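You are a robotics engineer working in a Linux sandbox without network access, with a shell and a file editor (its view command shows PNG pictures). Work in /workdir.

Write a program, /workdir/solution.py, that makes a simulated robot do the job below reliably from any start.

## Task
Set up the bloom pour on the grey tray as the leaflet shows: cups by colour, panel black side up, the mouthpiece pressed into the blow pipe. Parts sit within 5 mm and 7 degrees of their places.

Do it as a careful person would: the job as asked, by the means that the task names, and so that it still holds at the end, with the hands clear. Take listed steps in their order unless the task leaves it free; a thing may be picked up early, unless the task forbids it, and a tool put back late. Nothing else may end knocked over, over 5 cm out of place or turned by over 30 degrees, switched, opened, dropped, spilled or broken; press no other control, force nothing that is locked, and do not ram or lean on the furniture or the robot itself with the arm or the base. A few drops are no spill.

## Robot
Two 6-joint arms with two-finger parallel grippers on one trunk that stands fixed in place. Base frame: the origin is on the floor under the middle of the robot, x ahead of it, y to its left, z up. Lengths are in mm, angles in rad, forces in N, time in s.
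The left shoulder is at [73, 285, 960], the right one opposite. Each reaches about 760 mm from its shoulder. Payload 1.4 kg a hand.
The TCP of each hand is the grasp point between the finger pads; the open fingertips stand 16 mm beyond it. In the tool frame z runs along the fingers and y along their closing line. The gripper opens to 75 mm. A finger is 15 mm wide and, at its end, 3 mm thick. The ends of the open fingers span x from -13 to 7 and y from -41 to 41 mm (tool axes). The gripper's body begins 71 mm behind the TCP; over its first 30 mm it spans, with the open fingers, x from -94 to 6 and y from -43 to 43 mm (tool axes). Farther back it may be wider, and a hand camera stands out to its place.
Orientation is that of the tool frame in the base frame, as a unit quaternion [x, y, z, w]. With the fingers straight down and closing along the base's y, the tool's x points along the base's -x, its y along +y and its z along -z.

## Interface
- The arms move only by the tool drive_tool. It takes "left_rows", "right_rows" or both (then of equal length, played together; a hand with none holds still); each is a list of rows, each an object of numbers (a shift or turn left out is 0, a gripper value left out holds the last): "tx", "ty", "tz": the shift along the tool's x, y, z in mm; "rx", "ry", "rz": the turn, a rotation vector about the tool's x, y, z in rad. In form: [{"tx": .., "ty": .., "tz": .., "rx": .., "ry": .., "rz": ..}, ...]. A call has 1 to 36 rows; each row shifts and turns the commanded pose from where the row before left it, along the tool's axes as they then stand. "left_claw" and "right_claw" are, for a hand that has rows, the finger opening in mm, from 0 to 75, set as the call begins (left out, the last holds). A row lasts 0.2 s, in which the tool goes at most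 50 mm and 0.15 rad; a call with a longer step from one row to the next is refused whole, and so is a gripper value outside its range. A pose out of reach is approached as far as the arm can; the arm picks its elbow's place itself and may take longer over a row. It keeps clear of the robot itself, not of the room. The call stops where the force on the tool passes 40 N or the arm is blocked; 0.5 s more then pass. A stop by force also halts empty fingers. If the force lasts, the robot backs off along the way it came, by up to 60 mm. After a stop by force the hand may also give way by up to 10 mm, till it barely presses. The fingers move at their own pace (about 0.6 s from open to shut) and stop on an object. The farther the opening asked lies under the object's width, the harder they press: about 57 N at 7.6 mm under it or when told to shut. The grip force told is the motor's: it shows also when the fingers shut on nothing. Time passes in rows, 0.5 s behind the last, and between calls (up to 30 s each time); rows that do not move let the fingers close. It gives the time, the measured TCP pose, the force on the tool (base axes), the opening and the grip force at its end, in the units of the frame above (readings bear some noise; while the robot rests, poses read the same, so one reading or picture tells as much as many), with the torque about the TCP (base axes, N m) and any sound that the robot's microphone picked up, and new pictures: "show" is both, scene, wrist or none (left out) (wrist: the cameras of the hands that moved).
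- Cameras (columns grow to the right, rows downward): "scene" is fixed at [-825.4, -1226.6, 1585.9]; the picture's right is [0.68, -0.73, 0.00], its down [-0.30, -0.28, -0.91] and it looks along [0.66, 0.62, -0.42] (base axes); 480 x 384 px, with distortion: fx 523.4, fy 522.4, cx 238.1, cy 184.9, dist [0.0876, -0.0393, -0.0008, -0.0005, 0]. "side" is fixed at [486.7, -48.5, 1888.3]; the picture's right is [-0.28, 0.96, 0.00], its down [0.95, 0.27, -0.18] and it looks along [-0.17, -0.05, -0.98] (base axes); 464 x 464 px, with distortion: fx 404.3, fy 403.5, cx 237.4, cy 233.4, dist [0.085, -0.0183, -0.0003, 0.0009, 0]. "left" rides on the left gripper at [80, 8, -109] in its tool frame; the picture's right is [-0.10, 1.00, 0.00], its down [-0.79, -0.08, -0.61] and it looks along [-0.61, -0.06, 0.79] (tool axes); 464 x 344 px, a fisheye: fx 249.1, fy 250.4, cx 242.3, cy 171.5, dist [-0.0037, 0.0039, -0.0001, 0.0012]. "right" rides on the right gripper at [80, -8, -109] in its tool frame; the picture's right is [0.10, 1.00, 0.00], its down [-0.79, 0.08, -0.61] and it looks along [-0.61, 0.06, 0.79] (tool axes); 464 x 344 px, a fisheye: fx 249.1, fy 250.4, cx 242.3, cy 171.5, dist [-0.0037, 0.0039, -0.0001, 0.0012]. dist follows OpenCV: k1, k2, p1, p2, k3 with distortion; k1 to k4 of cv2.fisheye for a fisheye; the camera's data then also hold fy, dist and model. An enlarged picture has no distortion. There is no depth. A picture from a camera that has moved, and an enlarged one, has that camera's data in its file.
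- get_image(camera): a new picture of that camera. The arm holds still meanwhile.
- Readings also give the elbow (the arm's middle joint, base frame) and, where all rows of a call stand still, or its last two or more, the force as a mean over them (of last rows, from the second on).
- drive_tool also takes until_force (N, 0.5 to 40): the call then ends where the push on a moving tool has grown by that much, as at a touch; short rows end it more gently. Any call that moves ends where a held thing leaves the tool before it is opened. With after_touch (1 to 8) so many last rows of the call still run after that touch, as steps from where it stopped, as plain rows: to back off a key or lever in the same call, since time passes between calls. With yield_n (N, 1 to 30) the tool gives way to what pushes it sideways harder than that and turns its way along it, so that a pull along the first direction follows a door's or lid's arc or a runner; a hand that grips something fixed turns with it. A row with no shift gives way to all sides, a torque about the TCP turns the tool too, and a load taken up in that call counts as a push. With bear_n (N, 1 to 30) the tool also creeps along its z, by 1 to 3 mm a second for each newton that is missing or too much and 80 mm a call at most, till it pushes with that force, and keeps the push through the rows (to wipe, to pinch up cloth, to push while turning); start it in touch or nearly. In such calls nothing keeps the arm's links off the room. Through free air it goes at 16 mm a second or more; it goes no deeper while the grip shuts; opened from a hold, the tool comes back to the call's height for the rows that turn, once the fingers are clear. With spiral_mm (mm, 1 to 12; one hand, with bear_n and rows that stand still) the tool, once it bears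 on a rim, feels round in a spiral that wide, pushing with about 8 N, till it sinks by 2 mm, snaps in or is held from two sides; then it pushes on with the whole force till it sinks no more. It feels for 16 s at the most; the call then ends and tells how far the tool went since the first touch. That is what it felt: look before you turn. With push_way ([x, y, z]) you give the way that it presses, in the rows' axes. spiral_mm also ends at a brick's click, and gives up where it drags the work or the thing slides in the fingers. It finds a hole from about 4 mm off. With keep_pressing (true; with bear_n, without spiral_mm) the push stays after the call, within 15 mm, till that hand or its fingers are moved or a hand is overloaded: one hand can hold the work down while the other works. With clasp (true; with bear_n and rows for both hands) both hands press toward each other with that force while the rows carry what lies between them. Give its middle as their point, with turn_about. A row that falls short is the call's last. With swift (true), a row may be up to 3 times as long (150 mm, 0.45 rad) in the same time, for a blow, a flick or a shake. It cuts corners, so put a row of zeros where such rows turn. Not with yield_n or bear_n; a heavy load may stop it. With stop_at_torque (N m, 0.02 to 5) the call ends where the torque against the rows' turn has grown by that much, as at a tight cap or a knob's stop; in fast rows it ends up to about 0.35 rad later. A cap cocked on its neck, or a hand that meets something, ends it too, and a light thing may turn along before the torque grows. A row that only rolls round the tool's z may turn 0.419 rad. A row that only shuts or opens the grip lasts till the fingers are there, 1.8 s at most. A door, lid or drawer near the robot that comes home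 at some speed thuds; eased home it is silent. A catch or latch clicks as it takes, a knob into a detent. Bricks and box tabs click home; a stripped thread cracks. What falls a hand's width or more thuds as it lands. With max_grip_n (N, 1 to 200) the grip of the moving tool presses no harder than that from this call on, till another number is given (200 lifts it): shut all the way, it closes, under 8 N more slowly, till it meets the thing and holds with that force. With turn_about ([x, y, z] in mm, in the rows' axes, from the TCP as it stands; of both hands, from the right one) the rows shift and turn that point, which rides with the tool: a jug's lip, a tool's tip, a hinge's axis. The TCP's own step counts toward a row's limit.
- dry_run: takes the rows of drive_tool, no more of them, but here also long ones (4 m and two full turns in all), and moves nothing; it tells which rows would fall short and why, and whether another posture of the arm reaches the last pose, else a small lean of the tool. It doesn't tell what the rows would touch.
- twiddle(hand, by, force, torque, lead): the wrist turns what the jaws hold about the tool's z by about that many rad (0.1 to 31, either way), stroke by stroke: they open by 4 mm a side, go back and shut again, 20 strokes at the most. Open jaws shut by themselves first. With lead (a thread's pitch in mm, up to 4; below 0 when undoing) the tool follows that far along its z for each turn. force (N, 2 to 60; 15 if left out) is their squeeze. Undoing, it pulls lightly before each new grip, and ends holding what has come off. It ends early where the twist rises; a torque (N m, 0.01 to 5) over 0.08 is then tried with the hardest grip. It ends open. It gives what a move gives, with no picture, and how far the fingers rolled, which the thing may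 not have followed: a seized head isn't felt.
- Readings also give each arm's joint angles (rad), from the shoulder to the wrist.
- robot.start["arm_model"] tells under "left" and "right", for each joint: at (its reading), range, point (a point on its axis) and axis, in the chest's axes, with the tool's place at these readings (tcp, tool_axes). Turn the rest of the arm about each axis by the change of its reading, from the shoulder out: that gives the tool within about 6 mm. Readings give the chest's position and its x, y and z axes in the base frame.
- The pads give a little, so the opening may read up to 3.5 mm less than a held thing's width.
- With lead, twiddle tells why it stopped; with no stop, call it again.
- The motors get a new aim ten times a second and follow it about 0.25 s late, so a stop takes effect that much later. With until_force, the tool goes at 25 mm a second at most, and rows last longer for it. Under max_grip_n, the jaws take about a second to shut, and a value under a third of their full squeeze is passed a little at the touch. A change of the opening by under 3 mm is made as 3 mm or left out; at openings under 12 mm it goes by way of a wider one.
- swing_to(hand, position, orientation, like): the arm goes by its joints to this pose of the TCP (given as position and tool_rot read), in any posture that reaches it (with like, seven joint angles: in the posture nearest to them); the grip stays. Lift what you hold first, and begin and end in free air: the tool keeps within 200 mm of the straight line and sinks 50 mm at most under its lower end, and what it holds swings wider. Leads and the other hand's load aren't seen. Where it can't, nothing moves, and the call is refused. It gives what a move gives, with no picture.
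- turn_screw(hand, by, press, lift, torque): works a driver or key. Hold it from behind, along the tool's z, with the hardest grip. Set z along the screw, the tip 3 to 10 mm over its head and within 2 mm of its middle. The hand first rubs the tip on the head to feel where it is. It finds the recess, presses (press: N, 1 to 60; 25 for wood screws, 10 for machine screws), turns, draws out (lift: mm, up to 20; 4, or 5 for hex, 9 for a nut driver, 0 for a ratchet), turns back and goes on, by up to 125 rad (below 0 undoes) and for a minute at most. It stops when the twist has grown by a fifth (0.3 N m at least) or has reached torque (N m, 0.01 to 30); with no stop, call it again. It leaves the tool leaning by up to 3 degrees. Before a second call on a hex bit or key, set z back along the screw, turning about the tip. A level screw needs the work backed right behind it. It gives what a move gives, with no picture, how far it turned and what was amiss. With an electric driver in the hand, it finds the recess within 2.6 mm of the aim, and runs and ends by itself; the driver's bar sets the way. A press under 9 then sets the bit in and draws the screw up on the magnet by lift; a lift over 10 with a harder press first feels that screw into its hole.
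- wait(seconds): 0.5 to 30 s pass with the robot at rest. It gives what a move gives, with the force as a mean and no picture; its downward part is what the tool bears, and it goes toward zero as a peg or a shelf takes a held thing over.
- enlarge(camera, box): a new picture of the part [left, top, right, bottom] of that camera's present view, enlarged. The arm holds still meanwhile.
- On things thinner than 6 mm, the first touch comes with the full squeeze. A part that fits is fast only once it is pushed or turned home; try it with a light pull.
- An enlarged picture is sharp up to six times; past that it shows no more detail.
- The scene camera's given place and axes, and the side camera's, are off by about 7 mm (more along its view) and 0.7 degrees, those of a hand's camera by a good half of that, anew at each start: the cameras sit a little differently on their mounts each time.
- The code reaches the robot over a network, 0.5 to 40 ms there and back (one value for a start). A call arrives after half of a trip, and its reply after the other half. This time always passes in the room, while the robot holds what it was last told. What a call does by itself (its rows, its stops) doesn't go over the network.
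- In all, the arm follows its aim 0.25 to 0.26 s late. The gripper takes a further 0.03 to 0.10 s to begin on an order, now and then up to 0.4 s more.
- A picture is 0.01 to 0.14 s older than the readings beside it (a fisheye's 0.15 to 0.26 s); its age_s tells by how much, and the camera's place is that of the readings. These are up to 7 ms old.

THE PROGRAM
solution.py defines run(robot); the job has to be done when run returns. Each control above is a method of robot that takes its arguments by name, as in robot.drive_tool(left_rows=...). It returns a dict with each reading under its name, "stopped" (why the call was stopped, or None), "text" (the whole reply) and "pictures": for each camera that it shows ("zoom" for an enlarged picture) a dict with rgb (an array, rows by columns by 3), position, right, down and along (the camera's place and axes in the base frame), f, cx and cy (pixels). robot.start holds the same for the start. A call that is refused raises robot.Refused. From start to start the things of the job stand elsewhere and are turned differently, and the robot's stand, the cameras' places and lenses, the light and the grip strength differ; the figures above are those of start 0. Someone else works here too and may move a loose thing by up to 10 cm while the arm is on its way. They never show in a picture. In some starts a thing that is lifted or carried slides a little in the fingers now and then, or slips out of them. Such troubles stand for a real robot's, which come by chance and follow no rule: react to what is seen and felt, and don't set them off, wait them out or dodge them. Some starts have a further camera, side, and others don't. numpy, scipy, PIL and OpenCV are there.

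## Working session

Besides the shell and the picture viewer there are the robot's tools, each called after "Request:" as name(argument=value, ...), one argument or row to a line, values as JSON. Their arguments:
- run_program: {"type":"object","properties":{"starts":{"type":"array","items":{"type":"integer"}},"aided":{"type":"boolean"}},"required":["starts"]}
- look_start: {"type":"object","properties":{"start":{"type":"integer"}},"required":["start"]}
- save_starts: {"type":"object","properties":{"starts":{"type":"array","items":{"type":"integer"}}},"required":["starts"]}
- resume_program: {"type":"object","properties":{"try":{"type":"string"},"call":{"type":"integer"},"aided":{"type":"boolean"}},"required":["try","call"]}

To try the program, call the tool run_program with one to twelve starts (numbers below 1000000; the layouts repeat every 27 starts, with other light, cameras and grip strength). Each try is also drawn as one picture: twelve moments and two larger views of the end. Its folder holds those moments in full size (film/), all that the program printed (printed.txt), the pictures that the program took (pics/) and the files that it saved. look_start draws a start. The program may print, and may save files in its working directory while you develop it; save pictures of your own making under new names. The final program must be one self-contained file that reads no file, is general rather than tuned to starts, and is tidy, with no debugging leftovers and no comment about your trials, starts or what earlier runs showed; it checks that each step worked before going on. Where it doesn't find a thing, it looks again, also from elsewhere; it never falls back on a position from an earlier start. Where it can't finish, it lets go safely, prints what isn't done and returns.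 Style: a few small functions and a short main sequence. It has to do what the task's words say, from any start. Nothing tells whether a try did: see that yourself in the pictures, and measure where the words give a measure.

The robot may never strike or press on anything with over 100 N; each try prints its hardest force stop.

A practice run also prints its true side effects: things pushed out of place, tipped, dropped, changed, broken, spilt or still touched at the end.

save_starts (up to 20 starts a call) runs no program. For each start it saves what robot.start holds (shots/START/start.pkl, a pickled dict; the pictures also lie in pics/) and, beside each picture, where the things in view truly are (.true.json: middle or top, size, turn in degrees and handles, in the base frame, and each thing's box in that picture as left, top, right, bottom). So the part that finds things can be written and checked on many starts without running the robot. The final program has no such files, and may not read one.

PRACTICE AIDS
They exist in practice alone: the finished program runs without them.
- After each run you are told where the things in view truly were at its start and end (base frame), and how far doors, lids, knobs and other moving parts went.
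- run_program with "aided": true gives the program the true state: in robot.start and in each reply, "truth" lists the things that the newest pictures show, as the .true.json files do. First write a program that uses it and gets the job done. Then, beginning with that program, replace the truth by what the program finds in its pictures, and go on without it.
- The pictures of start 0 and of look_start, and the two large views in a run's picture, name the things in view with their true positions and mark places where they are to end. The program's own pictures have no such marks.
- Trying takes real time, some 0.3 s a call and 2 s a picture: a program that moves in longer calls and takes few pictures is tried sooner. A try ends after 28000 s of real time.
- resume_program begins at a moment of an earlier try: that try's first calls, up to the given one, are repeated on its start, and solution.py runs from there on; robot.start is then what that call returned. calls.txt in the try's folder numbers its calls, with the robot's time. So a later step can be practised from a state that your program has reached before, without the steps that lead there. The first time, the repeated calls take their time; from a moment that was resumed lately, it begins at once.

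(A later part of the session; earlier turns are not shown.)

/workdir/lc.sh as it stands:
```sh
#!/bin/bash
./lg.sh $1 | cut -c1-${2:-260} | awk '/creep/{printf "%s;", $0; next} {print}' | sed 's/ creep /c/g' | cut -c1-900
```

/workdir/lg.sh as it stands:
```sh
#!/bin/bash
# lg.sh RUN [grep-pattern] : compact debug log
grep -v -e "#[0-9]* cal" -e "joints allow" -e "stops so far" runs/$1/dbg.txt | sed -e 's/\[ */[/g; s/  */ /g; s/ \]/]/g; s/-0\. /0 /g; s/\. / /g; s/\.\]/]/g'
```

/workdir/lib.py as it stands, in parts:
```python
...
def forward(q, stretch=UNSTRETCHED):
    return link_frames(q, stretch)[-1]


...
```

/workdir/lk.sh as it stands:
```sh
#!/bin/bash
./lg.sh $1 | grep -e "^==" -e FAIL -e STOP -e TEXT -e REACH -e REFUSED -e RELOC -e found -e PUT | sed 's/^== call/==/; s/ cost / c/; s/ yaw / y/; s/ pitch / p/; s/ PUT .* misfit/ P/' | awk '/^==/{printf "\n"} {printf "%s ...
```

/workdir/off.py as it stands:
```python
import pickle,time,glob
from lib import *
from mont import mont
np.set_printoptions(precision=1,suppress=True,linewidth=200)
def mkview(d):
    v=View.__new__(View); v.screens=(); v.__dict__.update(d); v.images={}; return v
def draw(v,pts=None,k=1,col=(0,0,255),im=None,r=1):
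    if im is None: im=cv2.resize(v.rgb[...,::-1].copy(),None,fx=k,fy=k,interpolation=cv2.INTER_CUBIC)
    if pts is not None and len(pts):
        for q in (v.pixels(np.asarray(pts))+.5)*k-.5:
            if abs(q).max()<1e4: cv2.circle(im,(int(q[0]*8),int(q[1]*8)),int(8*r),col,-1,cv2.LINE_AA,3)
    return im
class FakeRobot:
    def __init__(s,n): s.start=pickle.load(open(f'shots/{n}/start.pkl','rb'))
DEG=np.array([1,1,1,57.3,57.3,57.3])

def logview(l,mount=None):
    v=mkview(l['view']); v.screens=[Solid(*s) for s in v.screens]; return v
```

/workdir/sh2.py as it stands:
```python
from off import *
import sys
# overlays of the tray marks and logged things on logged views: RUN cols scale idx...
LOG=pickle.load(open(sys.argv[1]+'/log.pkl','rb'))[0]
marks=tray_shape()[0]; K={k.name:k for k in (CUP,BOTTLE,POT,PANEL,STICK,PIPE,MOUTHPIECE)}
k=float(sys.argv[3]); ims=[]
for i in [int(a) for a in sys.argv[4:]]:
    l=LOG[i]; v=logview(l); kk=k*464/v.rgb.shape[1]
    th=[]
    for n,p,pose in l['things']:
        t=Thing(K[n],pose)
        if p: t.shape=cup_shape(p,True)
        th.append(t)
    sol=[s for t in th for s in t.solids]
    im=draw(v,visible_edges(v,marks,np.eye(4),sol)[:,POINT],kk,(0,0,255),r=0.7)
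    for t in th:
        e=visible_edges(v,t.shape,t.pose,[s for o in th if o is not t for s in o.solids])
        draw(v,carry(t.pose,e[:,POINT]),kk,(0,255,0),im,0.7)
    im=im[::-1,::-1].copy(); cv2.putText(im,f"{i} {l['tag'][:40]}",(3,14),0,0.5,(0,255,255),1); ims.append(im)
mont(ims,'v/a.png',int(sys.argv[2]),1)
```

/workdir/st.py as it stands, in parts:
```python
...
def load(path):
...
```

View /workdir/runs/044_start0/film.png

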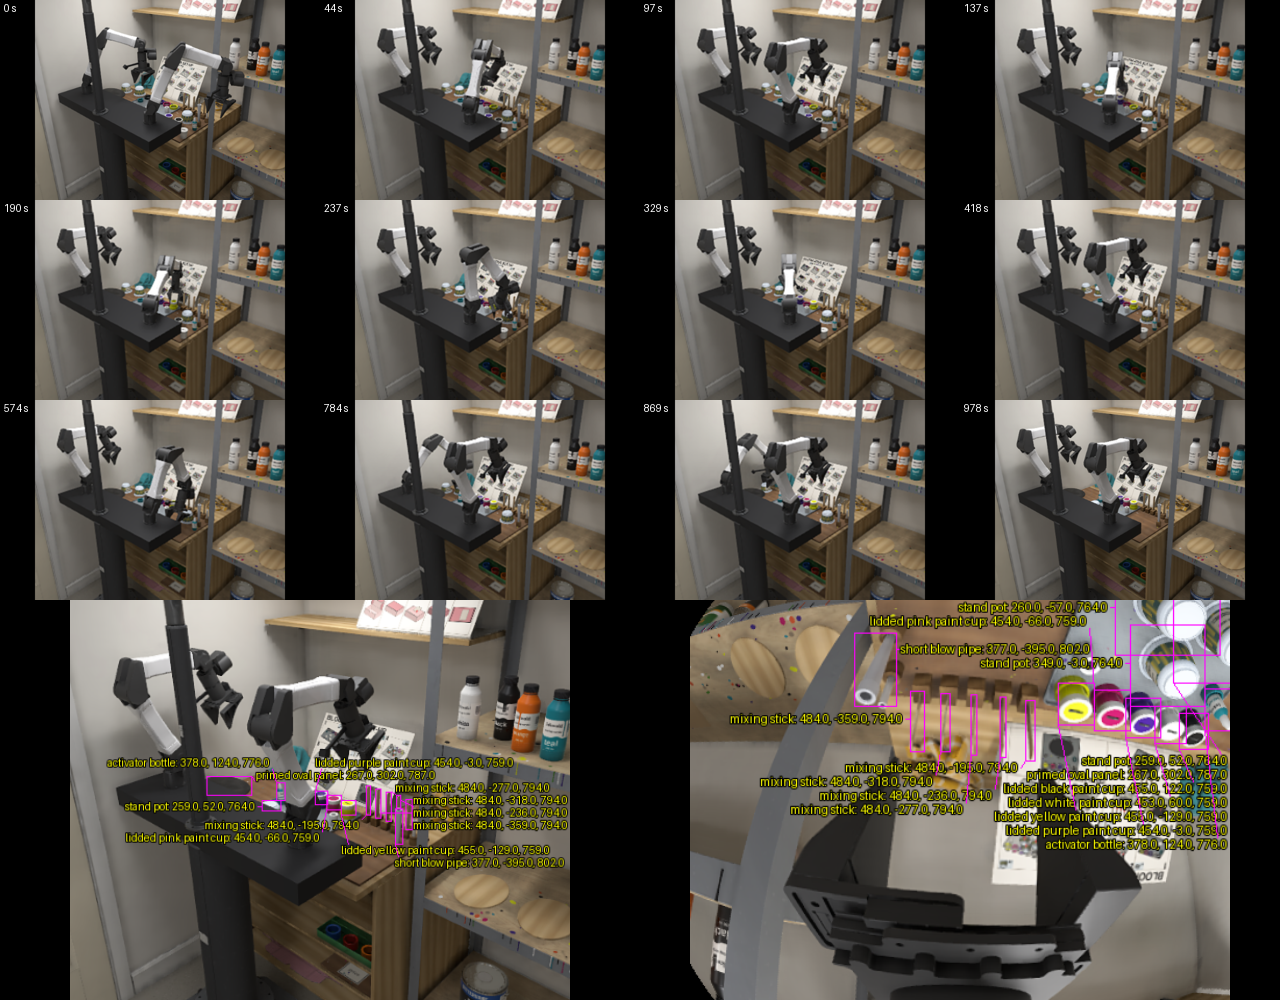

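```bash
cd /workdir; for s in 0 2 4 7; do echo "--- $s"; ./lk.sh 044_start$s 260; cat runs/044_start$s/printed.txt | tail -8 | cut -c1-200; done
```

```text
--- 0

== 36 t197 right purple cup [-50 -225.2] -> [112 0 5] c9 y46 p10 h 52; P [0.6 0.1];
== 92 t312 right yellow cup [-125 -225.2] -> [112 -126 5] c10 y30 p10 h 44; P [1.4 0.1];
== 149 t413 right white cup [-121.8 -400.8] -> [112 63 5] c13 y-17 p0 h 52;
== 174 t449 right black cup [-49.9 -304.9] -> [112 126 5] c14 y60 p30 h 52; STOP 198 stopped in row 2 (right hand): the held thing left the tool; the commanded pose is now the measured one; creep 23mm n5 FAIL [0.7 -0.4 -0.8] w1.9 f2; creep 22mm n9 FAIL [1.6 0.
== 221 t522 right black cup [-49.4 -304.4] -> [112 126 5] c14 y75 p30 h 52; P [1.6 0.9];
== 289 t638 right white cup [-121.1 -401.2] -> [112 63 5] c22 y-46 p20 h 52; P [2.6 0.1];
== 348 t739 right white cup [-122.4 -400.3] -> [-15 75 5] c7 y-1 p0 h 52;
== 348 t739 left white cup [-15 75] -> [112 63 5] c8 y-29 p0 h 52;
== 373 t792 right white cup [-122.3 -400.3] -> [-15 75 5] c8 y14 p0 h 52;
== 373 t792 left white cup [-15 75] -> [112 63 5] c8 y-6 p0 h 52; P [0.5 0.2];
== 421 t878 left white cup [-14.6 74.8] -> [112 63 5] c8 y-6 p0 h 52; P [0.9 0.2];
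== 474 t969 right pink cup [-124.9 -304.9] -> [-65 -275 0] c9 y-1 p20 h 44;
== 474 t969 right pink cup [-65 -275] -> [112 -63 5] c8 y-18 p0 h 52; P [1.1 0.2];
== 525 t1051 right pink cup [-65.1 -275.3] -> [112 -63 5] c8 y-18 p0 h 52; P [0.4 0.1];
== 579 t1132 right bottle [-15.9 -399.8] -> [35 128 5] c17 y33 p50 h 42; P [1.2 0.1];
== 636 t1228 left pot [129.7 239.2] -> [-82 -54 5] c7 y-105 p0 h 53; P [0.5 0.2];
== 710 t1392 left pot [99.6 364.9] -> [-82 54 5] c8 y-12 p0 h 53; P [1 0.2];
== 781 t1535 right pot [44.9 -296.9] -> [6 0 5] c9 y90 p10 h 53; P [1.3 0.1];

the white cup was not lifted
the black cup was not lifted
the right arm finds no free way
the white cup was not lifted
Giving up: no way to bring the panel to its place
Not done: panel, stick, pipe, mouthpiece
real 1666 cpu 132
--- 2

== 36 t209 right yellow cup [-125.2 -225] -> [112 -126 5] c9 y29 p0 h 52; P [1.2 0.2];
== 92 t330 right purple cup [-50.2 -225.1] -> [112 0 5] c10 y60 p20 h 52; P [0.9 0.3];
== 144 t425 right black cup [-50.1 -305.1] -> [112 126 5] c13 y74 p40 h 52; P [1.2 0.7];
== 199 t533 right white cup [-125.1 -385.1] -> [-15 -75 5] c10 y29 p0 h 52;
== 199 t533 left white cup [-15 -75] -> [112 63 5] c8 y-105 p0 h 52; P [1.4 0.2];
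== 249 t625 left white cup [-14.7 -73.6] -> [112 63 5] c8 y-105 p0 h 52; P [0.8 0];
== 305 t718 right pink cup [-147.3 -293] -> [-115 -250 0] c12 y-1 p20 h 44;
== 305 t718 right pink cup [-115 -250] -> [112 -63 5] c9 y-3 p0 h 52; P [2.1 0.3];
== 354 t794 right pink cup [-116.4 -249.2] -> [112 -63 5] c9 y-3 p0 h 52;
== 380 t826 right pink cup [-116.2 -249.1] -> [112 -63 5] c10 y-3 p0 h 44;
== 405 t855 right pink cup [-116.3 -249.1] -> [112 -63 5] c11 y-3 p10 h 52; P [1.2 0.1];
== 459 t943 right bottle [-20.2 -414.2] -> [35 128 5] c16 y52 p50 h 42; P [1 0.1];
== 518 t1051 left pot [99.8 240.2] -> [-82 -54 5] c7 y-57 p0 h 53; TEXT 548 heard: crack;
== 565 t1145 left pot [101.9 241] -> [6 0 5] c7 y50 p0 h 53; RELOCATE pot;

the pink cup was not lifted
the pink cup was not lifted
the pot was not lifted
Giving up: the pot was not found again
Not done: pot, panel, stick, pipe, mouthpiece
real 1282 cpu 143
--- 4

== 36 t200 left purple cup [-50.1 -224.9] -> [112 0 5] c10 y-45 p20 h 52; P [1 0.2];
== 96 t328 left yellow cup [-124.8 -224.9] -> [112 -126 5] c11 y-59 p30 h 52; P [0.9 0.3];
== 162 t446 left black cup [-50.3 -304.2] -> [112 126 5] c11 y-30 p30 h 52; RELOCATE black cup; found black cup [-75.1 -349.7 -0.2];
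== 173 t480 left pink cup [-124.6 -304.3] -> [112 -63 5] c11 y-60 p20 h 52; P [1.4 0.2];
== 237 t581 left black cup [-75.1 -349.7] -> [112 126 5] c12 y-62 p30 h 52; P [1 0.5];
== 291 t671 left white cup [-146.2 -387.4] -> [112 63 5] c13 y-114 p40 h 52; P [0.7 0.4];
== 361 t785 left bottle [78.4 -212.1] -> [35 128 5] c18 y-18 p50 h 42; P [1.3 0.1];
== 419 t878 left pot [100.1 239.9] -> [6 0 5] c7 y-75 p0 h 53; P [1.4 0];
== 493 t1052 right pot [44.2 -296.3] -> [-82 -54 5] c9 y132 p0 h 53; P [0.9 0.1];
== 571 t1223 left pot [100.4 365] -> [-82 54 5] c10 y77 p30 h 53; P [1.9 0];
== 644 t1381 right panel [-74.9 305.3] -> [-50 0 65] c20 y166 p78 h 3; STOP 682 stopped in row 2 (right hand): the arm was blocked; the commanded pose is now the measured one; creep 23mm n10 FAIL [-1 -2 -11.3] w2.4 f2;
== 705 t1488 right panel [-76.5 305.1] -> [-50 0 65] c22 y-35 p75 h 3;
== 707 t1502 right panel [-76.5 305.1] -> [-50 0 65] c22 y162 p79 h 3; P [7.5 0.7];
== 787 t1659 left panel [-51.9 7.2] -> [-50 0 65] c18 y18 p75 h 3; creep 7mm n8 FAIL [1.7 1.2 -3.6] w4.0 f4; creep 3mm n8 FAIL [-0.3 1.5 -4.1] w5.1 f3; P [5.3 0.1];
== 858 t1777 right panel [-47.9 -4.3] -> [-50 0 65] c16 y-14 p82 h 3; RELOCATE white cup; found white cup [112.9 63.2 5];

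things have been moved near the black cup
the panel was not lifted
the right arm finds no free way
things have been moved near the panel
Giving up: no way to bring the stick to its place
Not done: stick, pipe, mouthpiece
real 1799 cpu 113
--- 7

== 36 t201 right yellow cup [-125.2 -225] -> [112 -126 5] c10 y120 p0 h 52; REACH 47 out of reach, approached as far as the arm can: row 1 (row 1: the arm would meet the robot's body; short by 4.0 mm and 0.0 rad); creep 41mm n5 FAIL [0.4 -0.4 24] w1.1 f1;
== 63 t268 left purple cup [-50.5 -225.2] -> [112 0 5] c11 y-48 p20 h 52; creep 2mm n7 FAIL [-1.7 1.8 -3] w3.2 f12;
== 103 t326 left purple cup [-49.9 -225.5] -> [112 0 5] c11 y-45 p30 h 52; P [0.1 0.8];
== 160 t429 right yellow cup [-126.4 -224.9] -> [112 -126 5] c10 y60 p10 h 52; P [0.9 0.4];
== 218 t524 right pink cup [-125.3 -304.8] -> [112 -63 5] c15 y104 p0 h 52; P [1 0.1];
== 276 t627 left black cup [-50.6 -304.8] -> [112 126 5] c17 y-94 p40 h 52; P [0.3 1.2];
== 338 t729 right white cup [-151 -372.5] -> [10 -75 5] c9 y64 p0 h 52;
== 338 t729 left white cup [10 -75] -> [112 63 5] c10 y-17 p0 h 52; P [0.4 0.2];
== 384 t808 left white cup [9.9 -75.4] -> [112 63 5] c10 y-17 p0 h 52; P [1.4 0.1];
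== 445 t903 right bottle [-62.5 -404.5] -> [35 128 5] c15 y-64 p50 h 42; P [2.2 0.1];
== 508 t1025 left pot [100.1 240.2] -> [6 0 5] c7 y60 p0 h 53; P [0.9 0.1];
== 584 t1184 left pot [100.2 365.3] -> [-82 -54 5] c9 y-13 p0 h 53; P [0.8 0.1];
== 660 t1337 right pot [44.2 -296.9] -> [-82 54 5] c9 y121 p0 h 53; STOP 680 stopped in row 3 (right hand): the held thing left the tool; the commanded pose is now the measured one; P [1.5 0.1];
== 720 t1459 right panel [-75 305.1] -> [-50 0 65] c19 y-24 p75 h 3;
== 722 t1464 right panel [-75 305.1] -> [-50 0 65] c21 y-34 p69 h 3; P [3.7 1.5];
== 795 t1611 left stick [139.2 -192.5] -> [112 126.3 8] c17 y-0 p60 h 100; P [0.2 0.2];
== 860 t1720 right stick [138.6 -274.3] -> [112.6 64 8.8] c17 y-0 p60 h 119; creep 10mm n15 FAIL [2.4 3.5 4.7] w4.1 f7; creep 3mm n7 FAIL [-4 -0.8 -2.8] w4.9 f11; creep 7mm n14 FAIL [-0.7 3.3 3.2] w4.8 f8; creep 8mm n9 FAIL [1.4 3.1 3.5] w4.2 f6; creep 10mm n1

the yellow cup was not lifted
the purple cup was not lifted
the right arm finds no free way
the stick does not go into its place
Giving up: the stick does not go into its place
Not done: stick, pipe, mouthpiece
real 2065 cpu 118
```

```bash
cd /workdir; python sh2.py runs/044_start0 2 1.3 37 38 62 63; cat pl.py | head -40
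```

```text
from lay import *
import sys
def desc(p):
    T=p.rest@p.take; pitch=np.degrees(np.arccos(-T[2,2])); y=T[:3,1] if p.thing.kind is not PANEL else np.cross(Z,T[:3,2])
    E=p.place.pose@p.leave; g=p.choice[1]
    return f"{p.hand.side[0]}{p.thing.paint[:2] if p.thing.paint else ''}[{p.starts[p.hand].costs[g]:.0f}+{p.ends[p.hand].costs[g]:.0f} y{np.degrees(np.arctan2(-y[0],y[1])):.0f} p{pitch:.0f}"+(f"/{np.degrees(np.arccos(-E[2,2])):.0f}" if p.thing.kind is PANEL else f" h{p.grasp[2,3]:.0f}{'s' if lean(p.leave@inverse(p.grasp))>.01 else ''}" if p.thing.kind is STICK else '')+"]"
def sim(b,p):
    h,t=p.hand,p.thing; k=t.kind; s=''
    try: b.route(h,h.pose,t.pose@p.come@shift(-k.back*Z),k.opening)
    except Trouble: s+='!ROUTE1'
    t.put(upright(p.place.pose@p.leave@inverse(p.grasp)) if k is not PANEL else p.place.pose); t.place=p.place
    try: b.route(h,p.place.pose@p.go@shift(-k.back*Z),h.pose,k.release)
    except Trouble: s+='!ROUTE3'
    return s
def job(n,off=None,only=None):
    b=fake(n,off); t0=time.time(); print(n,off or OFFS[n]); b.stick_holders=[t.pose for t in b.all(STICK)]
    def steps():
        yield CUP,[Place(shift(RINGS[p]),15,paint=p) for p in PAINTS]
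        yield BOTTLE,[Place(shift(BOTTLE_RING),17)]
        yield POT,[Place(shift(d),10) for d in DISCS]
        yield PANEL,[Place(shift(PANEL_PLACE))]
        yield STICK,[Place(shift(RINGS[p])@shift(2*Z)@turn(2,np.pi/2),48) for p in PAINTS]
        yield PIPE,[Place(shift(SOCKET),40)]
        yield MOUTHPIECE,[Place(shift(SOCKET)@shift(128*Z),18)]
    for kind,places in steps():
        s=[]; todo=list(places)
        if only and kind.name not in only:
            for p in places:
                t=[t for t in b.all(kind) if t.place is None and t.paint==p.paint][0]; t.put(p.pose); t.place=p
            continue
        while todo:
            free=[t for t in b.all(kind) if t.place is None]
            try:
                if kind is STICK:
                    ways=[]
                    for p in todo:
                        try: ways.append(choose(b,[(t,p) for t in free]))
                        except Trouble: pass
                    if not ways: raise Trouble
                    way=max(ways,key=total)
```

View /workdir/v/a.png

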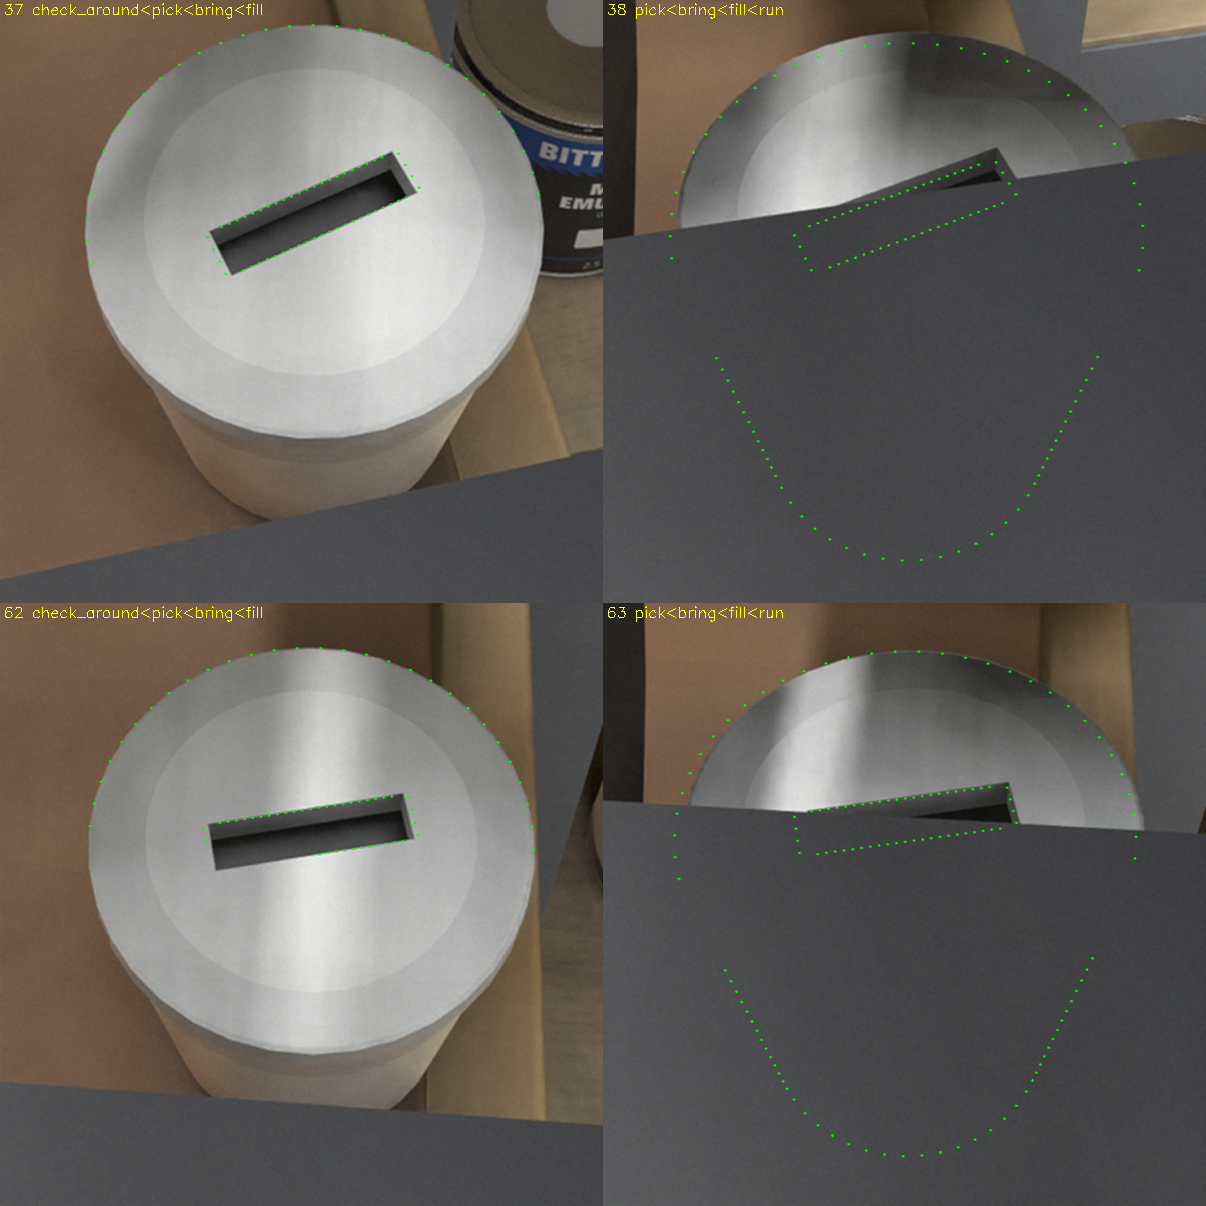

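```bash
cd /workdir; ./lc.sh 044_start0 | awk '/== call 149/,/== call 289/' | cut -c1-420
```

```text
== call 149 t413 right white cup [-121.8 -400.8] -> [112 63 5] cost 13 yaw -17 pitch 0 h 52
 grip 68 -> 67.6 0.0N z 290.7
 #37 refit white cup 120/0.73 [-0.1 0.1 0.3 0 0 0] -> [-121.1 -401.2 -0.3] yaw 14 lean 0.0 ERR[1.2 -0.4 -0.3]
c6mm n2 [-0.2 0 -0.7] w0.9 f4;c39mm n7 [0 -0.7 -0.7] w0.7 f3; #38 refit white cup 48/0.37 [1.1 -1.3 0.3 0 0 -0] -> [-121.1 -401.2 -0.3] yaw 14 lean 0.0 ERR[1.2 -0.4 -0.3]
c0mm n1 [-0.1 0.4 -0.7] w0.8 f4; grip 68 -> 67.6 0.1N z 50.3
c1mm n1 [1.9 -1 0.5] w2.2 f2;c22mm n4 [-0.7 0.4 -0.8] w0.9 f3;== call 174 t449 right black cup [-49.9 -304.9] -> [112 126 5] cost 14 yaw 60 pitch 30 h 52
 grip 68 -> 67.6 0.0N z 292.3
 #40 refit black cup 305/0.80 [-0.1 -0.1 0.1 0 0 0] -> [-50.4 -305.4 -0.1] yaw 0 lean 0.1 ERR[0 -0.6 -0.1]
c6mm n2 [-0.3 0 0] w1.2 f3;c40mm n7 [-1.8 -0.2 -0.6] w1.9 f4; #41 refit black cup 172/0.90 [0 0 0 0 0 0.1] -> [-49.4 -304.4 0.3] yaw 0 lean 0.2 ERR[0.9 0.5 0.3]
c3mm n3 [-0.6 0.5 0.3] w2.3 f3; grip 0 -> 48.7 16.4N z 52.4
 took 48.7 16.4N z 52
 STOP 198 stopped in row 2 (right hand): the held thing left the tool; the commanded pose is now the measured one
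c23mm n5 FAIL [0.7 -0.4 -0.8] w1.9 f2;c22mm n9 FAIL [1.6 0.3 14.2] w1.3 f19; grip 68 -> 67.9 0.2N z 67.7
c16mm n4 [-1 -0.2 -1.2] w1.5 f4;c23mm n5 [-0.5 0.1 -0.4] w2.6 f4;== call 221 t522 right black cup [-49.4 -304.4] -> [112 126 5] cost 14 yaw 75 pitch 30 h 52
 grip 68 -> 67.9 0.0N z 291.7
 #43 refit black cup 301/0.79 [0 0 0 0 0 2.8] -> [-42.2 -304.2 -0.4] yaw 5 lean 0.3 ERR[0.3 -0.3 -0.4]
c10mm n4 [-0.6 -0.7 0.1] w1.0 f4;c40mm n7 [0.6 -0.5 -0.3] w1.3 f3; #44 refit black cup 175/0.91 [0 0 0 0 0 0] -> [-41.1 -304.6 -0] yaw 5 lean 0.2 ERR[1.3 -0.8 -0]
c1mm n1 [-0.2 0.6 0] w0.6 f4; grip 0 -> 48.4 16.3N z 52.0
 took 48.4 16.3N z 52
c23mm n5 [1.3 -0.8 0.1] w2.0 f4; #46 hold 253/0.70 [0.5 -0.1 0.4 0.2 0.1 0.1] ERR[0.4 0.1 -0.3]
c8mm n8 [-0.4 0.2 1.7] w6.7 f3; #48 hold 270/0.75 [0 0 -0.1 0.1 -0.2 0] ERR[-0.7 0 0.6]
c4mm n2 [1.1 0.9 0.6] w4.7 f8;c9mm n9 [-1.5 0.1 -0] w3.3 f2;c10mm n3 [0 -0.1 0.8] w0.7 f4; grip 62 -> 62.4 0.0N z 57.9
c1mm n1 [0.1 0.1 0.5] w0.0 f1;c22mm n8 [-0.6 -1.8 -2.1] w6.3 f6; #50 refit black cup 236/0.74 [0 0 0 0 0 2.8] -> [112.1 124.4 5.1] yaw -1 lean 0.1 ERR[-0.5 -0.7 0.1]
 PUT black cup misfit [1.6 0.9]
== call 289 t638 right white cup [-121.1 -401.2] -> [112 63 5] cost 22 yaw -46 pitch 20 h 52
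```

```bash
cd /workdir; ./lc.sh 044_start2 | awk '/== call 518/,/== call 565/' | cut -c1-420; python - <<'E'
import pickle,numpy as np
from lib import *
np.set_printoptions(precision=1,suppress=True,linewidth=200)
for run,lo,hi in (('044_start2',538,552),('044_start0',655,672),('044_start7',527,545)):
    M=pickle.load(open(f'runs/{run}/moves.pkl','rb')); print(run)
    for m in M:
        if lo<=m['call']<=hi:
            print(m['call'],m['t'],len(m['aims']),'pos',forward(m['motors'])[:3,3],'aim',forward(m['aims'][-1])[:3,3]-forward(m['motors'])[:3,3],'gap',m['gap'],'sq',m['squeeze'],'F',m['force'])
E
cat x/s3.py | head -50
```

```text
== call 518 t1051 left pot [99.8 240.2] -> [-82 -54 5] cost 7 yaw -57 pitch 0 h 53
 grip 75 -> 74.9 0.0N z 300.0
 #97 refit pot 455/0.72 [0.7 0.1 0.4 0 -0.1 1.7] -> [100.5 240.3 0.9] yaw 5 lean 0.1 ERR[0.8 0.2 0.9]
c7mm n2 [0.7 -0.3 0.4] w0.8 f3;c30mm n5 [1.1 -0.3 1.6] w1.2 f3; #98 refit pot 203/0.70 [1.4 0.6 -0.5 0.1 -0.2 0.2] -> [101.9 241 0.4] yaw 5 lean 0.3 ERR[2 0.9 0.4]
c2mm n1 [0.9 -0.7 0.8] w0.9 f3; grip 70 -> 69.7 0.2N z 69.2
 grip 66 -> 65.7 0.0N z 69.2
 TEXT 548 heard: crack
 took 65.2 0.4N z 45
c0mm n1 [0 0 0] w0.0 f1; grip 75 -> 75.0 0.0N z 45.3
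c23mm n5 [0 -0.2 -1.1] w2.4 f4;c19mm n4 [-1.1 -0.3 -1.1] w1.8 f4;== call 565 t1145 left pot [101.9 241] -> [6 0 5] cost 7 yaw 50 pitch 0 h 53
044_start2
538 630.6 8 pos [ 381.   -10.9 -165.2] aim [-3.6  2.7 -8.5] gap 65.7 sq 0.1 F [0.1, -0.6, 1.6]
539 632.6 8 pos [ 381.7   -9.5 -166. ] aim [-4.8  2.1 -9.1] gap 65.7 sq 0.1 F [-0.3, -0.6, 2.4]
540 634.5 8 pos [ 379.8  -11.2 -169.1] aim [-3.9 -1.6 -7.9] gap 65.7 sq 0.0 F [-2.5, 0.0, 2.1]
541 636.5 8 pos [ 379.8  -12.  -171.7] aim [-2.8 -1.7 -7.5] gap 65.7 sq 0.1 F [-0.3, 0.8, 1.1]
542 638.4 8 pos [ 381.8  -12.2 -172.7] aim [-4.8 -1.5 -9.2] gap 65.7 sq 0.1 F [0.4, -0.3, 2.4]
543 640.4 8 pos [ 381.3  -12.1 -174.5] aim [-5.  -1.5 -8.7] gap 65.7 sq 0.0 F [0.7, 0.1, 2.3]
544 642.3 8 pos [ 380.2  -12.  -176.3] aim [ 3.8 -2.5 -4.7] gap 65.9 sq 0.7 F [-6.8, 0.3, 1.2]
545 644.2 8 pos [ 381.5  -12.2 -177.6] aim [ 5.  -2.5 -5.7] gap 65.9 sq 0.7 F [-7.2, 1.1, 2.3]
546 646.2 8 pos [ 382.6  -12.2 -179.1] aim [-4.8 -1.2 -9.7] gap 65.9 sq 0.9 F [0.9, 0.4, 3.8]
547 648.1 8 pos [ 382.8  -13.  -179.6] aim [ -5.7  -0.3 -10.4] gap 65.9 sq 0.9 F [1.6, 0.3, 3.7]
548 650.1 8 pos [ 381.4  -12.8 -182.3] aim [ -6.1  -0.3 -10.3] gap 65.0 sq 0.0 F [0.0, 0.4, 2.3]
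549 652.0 8 pos [ 380.5  -12.6 -185.2] aim [ 6.3 -1.7 -3.7] gap 65.0 sq 0.1 F [-5.7, 1.5, 1.3]
550 653.9 8 pos [ 381.9  -12.4 -187.6] aim [ -6.8  -0.6 -10.1] gap 65.2 sq 0.2 F [2.0, 0.6, 4.7]
551 654.7 1 pos [ 382.3  -11.7 -186.9] aim [-0.4 -0.7 -0.7] gap 65.2 sq 0.4 F [1.2, 0.2, 0.1]
552 655.6 3 pos [ 382.3  -12.  -186.9] aim [-0.4 -0.4 -0.7] gap 65.2 sq 1.1 F [0.6, -0.4, -0.1]
044_start0
655 746.1 1 pos [ 410.6  -59.1 -159. ] aim [0.5 0.9 0.8] gap 75.0 sq 0.1 F [-0.1, -1.1, -0.8]
656 747.4 4 pos [ 410.7  -58.3 -159. ] aim [0.3 0.1 0.8] gap 70.0 sq 0.0 F [0.6, -0.3, -0.2]
657 748.1 1 pos [ 410.6  -59.1 -159. ] aim [0.1 0.8 0. ] gap 70.0 sq 0.1 F [-0.8, 0.2, -0.1]
658 749.4 4 pos [ 410.6  -59.1 -159. ] aim [0.1 0.8 0. ] gap 65.0 sq 0.0 F [0.1, -0.1, 0.6]
659 751.3 8 pos [ 409.5  -59.7 -161.2] aim [-2.4  2.3 -6.3] gap 65.0 sq 0.1 F [2.7, -0.4, 2.3]
660 753.2 8 pos [ 410.  -59. -161.] aim [ 4.9 -0.4 -4.4] gap 65.0 sq 0.0 F [-3.4, 1.1, 1.2]
661 755.2 8 pos [ 410.9  -60.1 -160.9] aim [ 4.6  0.5 -5.8] gap 65.0 sq 0.0 F [-4.7, 0.9, 0.8]
662 757.1 8 pos [ 411.4  -59.4 -162.6] aim [ 4.1 -0.2 -5.4] gap 65.0 sq 0.0 F [-7.0, 1.8, 0.9]
663 759.0 8 pos [ 411.   -59.6 -164.5] aim [ -3.4   0.  -11. ] gap 65.0 sq 0.1 F [1.7, -0.5, 1.6]
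664 760.9 8 pos [ 410.2  -59.7 -167.3] aim [ -3.4   0.  -10. ] gap 65.0 sq 0.0 F [-2.7, 1.7, 2.3]
665 762.9 8 pos [ 409.4  -59.5 -169.3] aim [ -2.2  -0.6 -10.6] gap 65.1 sq 0.1 F [-3.6, 1.2, 2.2]
666 764.8 8 pos [ 411.4  -60.4 -169.4] aim [ -4.   -0.2 -12.9] gap 65.1 sq 1.0 F [-0.4, 0.1, 2.3]
667 766.7 8 pos [ 411.4  -59.7 -169.9] aim [ -4.7  -0.7 -13.8] gap 65.1 sq 0.2 F [0.1, 0.3, 3.3]
668 768.6 8 pos [ 411.9  -60.7 -170.9] aim [ -5.8   4.7 -13.2] gap 65.1 sq 0.6 F [0.8, -0.8, 2.1]
669 770.5 8 pos [ 411.5  -60.2 -172.8] aim [ -6.5   4.9 -13.1] gap 65.1 sq 0.6 F [1.3, 0.9, 3.1]
670 772.5 8 pos [ 410.5  -60.8 -173.9] aim [-0.9  4.3 -8.3] gap 65.2 sq 1.1 F [-7.0, 1.7, 2.5]
671 774.4 8 pos [ 411.7  -59.3 -174.6] aim [-1.8  2.7 -9.5] gap 65.2 sq 1.5 F [-6.5, 1.6, 2.5]
672 776.3 8 pos [ 411.7  -61.5 -175.7] aim [ -7.6   1.9 -15.9] gap 65.2 sq 1.0 F [0.6, 0.2, 2.9]
044_start7
527 628.4 1 pos [ 431.8  -14.6 -161.9] aim [-0.  -0.4  0. ] gap 70.0 sq 0.0 F [0.2, -0.1, -0.3]
528 629.5 4 pos [ 431.8  -14.6 -161.9] aim [-0.  -0.4  0. ] gap 64.9 sq 0.1 F [0.4, 0.8, 0.1]
529 631.4 8 pos [ 431.7  -15.2 -164. ] aim [-3.7 -2.3 -7.9] gap 64.9 sq 0.0 F [-0.1, -0.5, 1.6]
530 633.4 8 pos [ 431.7  -16.2 -164. ] aim [-3.7 -2.2 -9.6] gap 64.9 sq 0.0 F [0.2, 0.0, 1.4]
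531 635.3 8 pos [ 432.2  -16.1 -164. ] aim [ -4.2  -2.2 -10.8] gap 64.9 sq 0.0 F [0.2, -0.2, 2.1]
532 637.2 8 pos [ 432.6  -16.2 -165. ] aim [ -5.1  -2.2 -11. ] gap 64.9 sq 0.0 F [0.7, 0.9, 2.7]
533 639.1 8 pos [ 431.   -16.1 -166.9] aim [-1.  -1.8 -6.3] gap 64.9 sq 0.0 F [-8.3, 0.5, 0.0]
534 641.1 8 pos [ 432.1  -16.1 -168.8] aim [ -6.1  -2.  -11.9] gap 64.9 sq 0.1 F [1.0, 0.9, 1.7]
535 643.0 8 pos [ 432.   -16.9 -169.5] aim [ -6.7  -1.1 -13.1] gap 64.9 sq 0.9 F [-1.8, 0.3, 2.6]
536 645.0 8 pos [ 431.9  -14.7 -170.4] aim [ -7.1   2.  -13.5] gap 64.9 sq 0.2 F [-1.3, -0.3, 3.4]
537 646.9 8 pos [ 431.9  -13.8 -171.6] aim [ -7.3   1.9 -14. ] gap 64.9 sq 0.8 F [-1.0, -1.1, 2.8]
538 648.8 8 pos [ 431.7  -13.8 -172.6] aim [ -8.1   1.9 -15.1] gap 64.9 sq 0.7 F [1.3, -1.0, 2.8]
539 650.8 8 pos [ 431.1  -13.9 -174.5] aim [ -7.7   1.9 -14.7] gap 64.9 sq 1.3 F [0.3, 0.3, 3.3]
540 652.7 8 pos [ 431.5  -13.8 -175.5] aim [ -1.    2.3 -11.3] gap 65.3 sq 0.3 F [-6.3, -0.3, 1.8]
541 654.6 8 pos [ 431.7  -14.1 -177.1] aim [ -9.2   2.1 -15.3] gap 65.3 sq 1.4 F [3.0, -0.2, 4.2]
542 656.5 8 pos [ 431.3  -13.3 -179.7] aim [ -9.6   1.2 -15.1] gap 65.3 sq 2.5 F [2.8, -1.6, 4.6]
543 657.3 1 pos [ 431.1  -14.6 -179.1] aim [ 0.2  1.3 -0.5] gap 65.3 sq 2.5 F [0.6, -0.7, 0.5]
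544 658.2 3 pos [ 428.8  -14.7 -178.1] aim [ 7.5  1.7 11.9] gap 65.3 sq 2.0 F [-1.2, -0.4, -2.5]
545 659.1 3 pos [ 428.9  -14.7 -175.1] aim [ 8.6  1.7 14.5] gap 65.3 sq 1.9 F [0.0, -0.1, -3.0]
CR=[]
wrap(Hand,'follow_readings',lambda r,h,a: 'crack' in h.reply['text'] and CR.append(1))
def run(robot):
  bench=make_bench(robot); rng=np.random.default_rng(0)
  try:
    for h in bench.hands[::-1]: h.move(h.rest,rests=0)
    h=bench.hands[0]; views=explore(bench,h); bench.unexplored=[]
    tiles=np.array([(x,y,0) for x in (45,90,135,180) for y in (180,225,270,315,360,405)],float)
    for p in search(bench,views,POT,POT.shape,tiles,2): bench.add(Thing(POT,p))
    bench.holders+=[Solid(box((-150,190,0),(0,420,62)))]
    def dent(t,v,yaw):
        R=[]
        for sy in np.arange(.9,1.011,.01):
            f=Fit(v,Shape().add(t.shape,np.diag([1,sy,1,1])),shift(t.pose[:3,3])@turn(2,yaw),doubt((2,2,1),.3),bench.solids(t)); R.append((round(f.share,2),round(sy,2)))
        return round(100-100*max(R)[1])
    for t,pitch in zip(sorted(bench.all(POT),key=lambda t:t.pose[1,3]),(20,0)):
      G=shift(53*Z)@pointing(0,np.radians(pitch)); h.grip(75); bench.travel(h,shift(t.pose[:3,3])@raised(G,40)); v=look(bench,h,outline_points(t)); out=[]
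      if not refit(bench,v,t).good: print('gone'); continue
      h.creep(shift(t.pose[:3,3])@raised(G,15))
      for rep in range(12):
        v=[h.picture(outline_points(t))]; refit(bench,v,t); d=dent(t,v,0); CR.clear()
        T=shift(t.pose[:3,3]+rng.normal(0,.7,3))@G; take_hold(h,POT,raised(T,15),T); g=f'd{d} '; n=0; F=[h.squeeze]
        e=(h.pose-T)[:3,3]; g+=f"{e[0]:.0f},{e[1]:.0f},{e[2]:.0f} "+'/'.join(map(str,F[-3:])); T=h.pose
        for k in (5,12,20): n+=bool(h.nudge(h.angles_for(raised(T,k))))
        r=h.robot.get_image(camera='left'); p=np.array(h.reply['left_position']); o=min((o for o in r['truth'] if 'pot' in o['name']),key=lambda o:np.linalg.norm(p-o['centre']))
        g+='' if o['centre'][2]>770 else ' LOST'
        for k in (10,3,0): n+=bool(h.nudge(h.angles_for(raised(T,k))))
        out.append(g+'s'*n+('CRACK' if CR else '')); h.grip(75); h.creep(raised(T,15))
        if CR: break
      print(pitch,'; '.join(out)); h.creep(raised(T,40))
  except Exception as e: print(repr(e))
```

```bash
cd /workdir; for r in runs/0{29,30,31,32,33,34,35,36,37,38}_*; do echo "## $r"; cut -c1-330 $r/printed.txt | head -5; done 2>/dev/null | head -120 | cut -c1-330
```

```text
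## runs/029_start2
2 63 (1.0, 0.74) 66.7/1.8 66.5/1.8 66.5/1.0 66.5/1.6 | 66.5 1.6 stops 0 -19 0
2 63 (1.0, 0.77) 66.3/1.6 66.3/1.9 66.3/0.5 66.1/1.4 | 66.3 1.5 stops 0 -21 0
2 63 (1.0, 0.76) 66.1/1.0 66.1/1.3 66.1/0.8 66.1/0.9 | 66.1 1.2 stops 0 -21 0
(0.97, 0.77)
3 66 (1.0, 0.73) 66.3/1.8 66.3/2.0 66.3/1.6 66.3/1.8 | 66.3 2.1 stops 0 -23 0
## runs/029_start3
2 63 (1.0, 0.78) 66.0/4.5 65.5/2.5 65.5/2.8 65.5/2.7 | 65.5 2.7 stops 0 -21 1
2 63 (1.0, 0.76) 67.7/0.9 64.3/3.4 64.3/3.5 64.3/3.7 | 64.3 3.6 stops 0 -19 1
2 63 (0.99, 0.78) 66.2/1.1 66.2/1.2 64.3/13.4 61.8/3.5S | 61.8 4.0 stops 0 -21 0
(0.96, 0.79)
3 66 (1.0, 0.75) 64.6/3.6S 64.6/3.1 64.6/3.0 64.6/2.9 | 64.6 2.8 stops 0 -19 0
## runs/029_start6
NoWay('the left arm cannot reach')
## runs/030_start2
1.5 0 (1.0, 0.75) 64.8/6.0 64.0/2.1 64.0/3.3 64.0/2.9 64.0/2.7 | 64.0 2.7 stops 0 -21 0
1.5 0 (0.98, 0.79) 66.1/1.3 66.1/1.3 66.1/0.8 66.1/1.2 66.1/1.7 | 66.1 0.9 stops 0 -20 0
1.5 0 (0.98, 0.78) 66.5/2.2 66.3/1.0 66.3/1.2 66.3/1.0 66.3/1.7 | 66.3 1.2 stops 0 -18 0
1.5 0 (0.99, 0.76) 66.1/1.0 62.1/4.7 61.9/2.9 61.9/3.4 61.9/3.4 | 61.9 3.2 stops 0 -20 0
(0.96, 0.78)
## runs/030_start6
NoWay('the left arm cannot reach')
## runs/031_start3
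200 68 (1.0, 0.78) 68.0/0.0 68.0/0.0 68.0/0.0 68.0/0.0 68.2/1.5 z53 f4.6 | 68.1 0.7 stops 0 -24 0
200 68 (1.0, 0.74) 68.0/0.0 68.0/0.1 68.0/0.1 68.0/0.2 68.1/0.6 z53 f4.0 | 68.0 0.1 stops 0 -47 0
200 68 (1.0, 0.74) 68.0/0.0 68.0/0.1 68.0/0.0 68.0/0.1 68.1/0.8 z53 f3.6 | 68.0 0.1 stops 0 -45 0
(1.0, 0.75)
200 66.5 (1.0, 0.74) 67.0/0.1 67.0/0.0 67.0/0.1 66.4/0.7 66.5/2.2 z53 f5.7 | 66.5 1.8 stops 0 -22 0
## runs/031_start6
200 68 (1.0, 0.75) 68.0/0.0 68.0/0.0 68.0/0.0 68.0/0.1 68.0/1.2 z52 f3.0 | 68.0 0.0 stops 0 -48 0
200 68 (1.0, 0.72) 68.0/0.1 68.0/0.1 68.0/0.1 68.0/0.1 68.0/0.9 z49 f2.2 | 68.0 0.2 stops 0 -45 0
200 68 (1.0, 0.72) 68.0/0.1 68.0/0.1 68.0/0.0 68.0/0.1 68.0/0.5 z49 f1.8 | 68.0 0.3 stops 0 -23 0
(1.0, 0.78)
200 66.5 (1.01, 0.09) 67.0/0.0 67.0/0.0 64.7/8.1 67.0/0.8 67.0/0.0 z49 f1.5 | 67.0 0.1 stops 0 -46 0
## runs/032_start3
left hand would fall short: row 24, 25, 26, 27, 28, 29, 30, 31, 32, 33, 34, 35, 36 (row 24: the arm would meet the robot's body; short by 5.0 mm and 0.052 rad; no clear posture reaches the last pose from here) left hand would fall short: row 35, 36 (row 35: the arm would meet the robot's body; short by 6.0 mm and 0.035 rad; no c
## runs/033_start9
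Traceback (most recent call last):
  File "solution.py", line 1613, in put
    relocate(bench, thing)
    ~~~~~~~~^^^^^^^^^^^^^^
  File "solution.py", line 1751, in relocate
## runs/034_start3
A d0 66/1.1>66/1.4, d0 59/14.6>55/3.8CRACK
B d0 54/4.3>54/3.5CRACK
## runs/034_start5
A d0 66/1.2>66/0.7, d0 66/0.7>66/0.4, d0 65/0.8>65/0.5, d0 66/0.4>66/0.4, d0 62/3.4>62/3.6, d1 65/1.5>65/1.1, d1 65/0.8>65/1.2, d1 65/1.0>65/0.3, d1 56/16.9>48/4.5CRACK
B d0 56/3.8>56/3.8, d2 58/3.2>58/3.4, d1 60/1.1>60/0.8, d2 60/1.4>60/1.1, d1 60/1.6>60/1.8, d2 60/1.6>60/1.4, d1 56/3.7>56/3.1, d4 55/3.9>55/4.1CRACK
## runs/034_start9
A d0 66/1.8>66/1.6, d0 66/2.4>66/2.7, d0 69/0.9>69/0.3, d0 68/0.6>68/0.6, d0 68/0.6>68/0.0, d2 65/2.5>65/2.8, d2 65/2.7>65/2.1, d2 56/7.6>51/3.3CRACK
B d0 60/1.6>60/2.1, d0 60/0.8>60/1.2, d0 59/0.5>59/1.8, d0 52/1.7>0/0.0sCRACK
## runs/035_start3
10 d0 4,-2,2 0.9/1.7/2.2; d0 7,0,-3 1.6/1.7/2.2; d0 7,-1,-3 0.8/2.1/2.3; d0 8,-1,-5 1.5/1.9/2.7; d0 18,-3,-9 0.0/0.0/0.1 LOST; d0 41,-4,-8 0.1/0.1/0.1 LOST; d0 29,-6,-9 0.1/0.1/0.1 LOST; d0 57,-12,-7 0.0/0.0/0.0 LOST; d0 67,-18,-7 0.1/0.1/0.0 LOST; d1 87,-34,-6 0.0/0.1/0.0 LOST; d1 123,-62,-8 0.0/0.0/0.0 LOST; d-1 163,-107,25 0.
NoWay('the left arm finds no free way')
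## runs/035_start9
10 d0 2,1,4 1.0/1.5/2.3; d0 1,0,2 1.2/2.0/1.8; d0 -3,1,0 1.7/1.7/1.9; d0 -7,-0,0 1.5/1.8/1.8; d0 -7,0,2 1.2/2.8; d0 -16,2,-7 1.0/1.4/1.2; d0 -19,1,-8 0.0/0.1/0.3 LOST; d0 -19,3,-6 0.7; d0 -24,1,-10 0.0 LOST; d-1 -23,3,-11 0.7 LOST; d0 -27,2,-7 0.0 LOST; d0 -30,4,-14 0.2 LOST
0 d0 -18,2,-8 0.0 LOST; d0 -26,5,-8 0.1 LOST; d0 -23,1,-7  LOST; d0 -38,-2,-13  LOST; d0 -20,3,-7 0.0/0.2 LOST; d0 -27,3,-10  LOST; d0 -28,3,-9 0.0 LOST; d0 -54,-0,-18  LOST; d0 -32,2,-7  LOST; d0 -22,-0,-6  LOST; d0 -30,-0,-17 0.1 LOST; d0 -54,-0,-31  LOST
## runs/036_start3
tz 0.2 [0.1 0.7 1.  0.3 0.  0.  0. ]
tz 0.6 [ 0.1 -2.5 -1.2  0.3  0.  -0.1  0. ]
tz 1.2 [-0.2  0.8  1.5  0.1  0.   0.   0.1]
tx 0.6 [-0.3  0.9 -2.5  0.5  0.  -0.1 -0.1]
ry 0.0004 [-0.4 -1.1  2.6  0.3  0.   0.   0.5]
## runs/037_start3
TypeError("<lambda>() got an unexpected keyword argument 'rows'")
## runs/037_start9
TypeError("<lambda>() got an unexpected keyword argument 'rows'")
## runs/038_start3
20 d0 2,0,-3 1.7; d0 2,-0,-3 1.3; d0 1,-1,-2 2.0; d0 0,-0,-1 1.3; d0 2,0,-1 0.7; d0 0,-0,-2 1.5; d0 1,0,-2 1.3; d0 1,-1,-2 1.1; d0 -0,0,-2 1.3; d0 1,-0,-3 1.5; d0 0,-0,-2 1.1; d0 1,-1,-1 1.3
0 d0 -1,-0,4 1.0; d0 0,1,-3 2.7; d0 -1,0,1 1.8; d0 -0,0,-1 2.4; d0 0,-0,-0 1.7; d0 1,0,0 1.7; d0 1,-0,1 0.8; d0 0,-0,2 2.4; d0 -0,0,-0 2.0; d0 0,0,2 2.0; d0 0,0,2 2.0; d0 0,-0,2 1.6
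## runs/038_start9
20 d0 1,-0,5 2.3; d0 1,-1,-5 1.2; d0 1,-0,5 1.1; d0 2,0,2 2.4; d0 -0,0,4 1.4; d0 2,0,1 1.6; d0 2,-0,-0 1.8; d0 1,-1,-2 1.4; d0 2,0,-2 1.5; d-1 1,-0,-3 1.3; d0 2,-0,-2 1.4; d0 2,-0,-4 1.8
0 d0 0,0,2 1.6; d0 -1,-1,4 1.3; d0 1,0,1 1.8; d0 -2,-0,-1 1.6; d0 1,0,1 1.0; d0 0,0,3 1.5; d0 0,-0,1 1.9; d0 0,-0,2 2.1; d0 -0,0,3 1.8; d0 -0,-0,1 1.8; d0 -0,1,-0 1.3; d0 -1,-1,-0 2.0
```

```bash
cd /workdir; python sh2.py runs/044_start2 2 1.1 97 98 99 100; ./lc.sh 044_start2 | awk '/== call 565/,0' | cut -c1-300; sed -n 545,549p runs/044_start2/calls.txt | cut -c1-400
```

```text
c23mm n5 [0 -0.2 -1.1] w2.4 f4;c19mm n4 [-1.1 -0.3 -1.1] w1.8 f4;== call 565 t1145 left pot [101.9 241] -> [6 0 5] cost 7 yaw 50 pitch 0 h 53
 grip 75 -> 75.0 0.1N z 295.7
 #100 refit pot 251/0.40 [1.9 0.9 0.5 0 0 0.2] -> [101.9 241 0.4] yaw 5 lean 0.3 ERR[0 0.9 0.4]
 RELOCATE pot
545 644.2 s drive_tool
546 646.2 s drive_tool
547 648.1 s drive_tool
548 650.1 s drive_tool
549 652.0 s drive_tool
```

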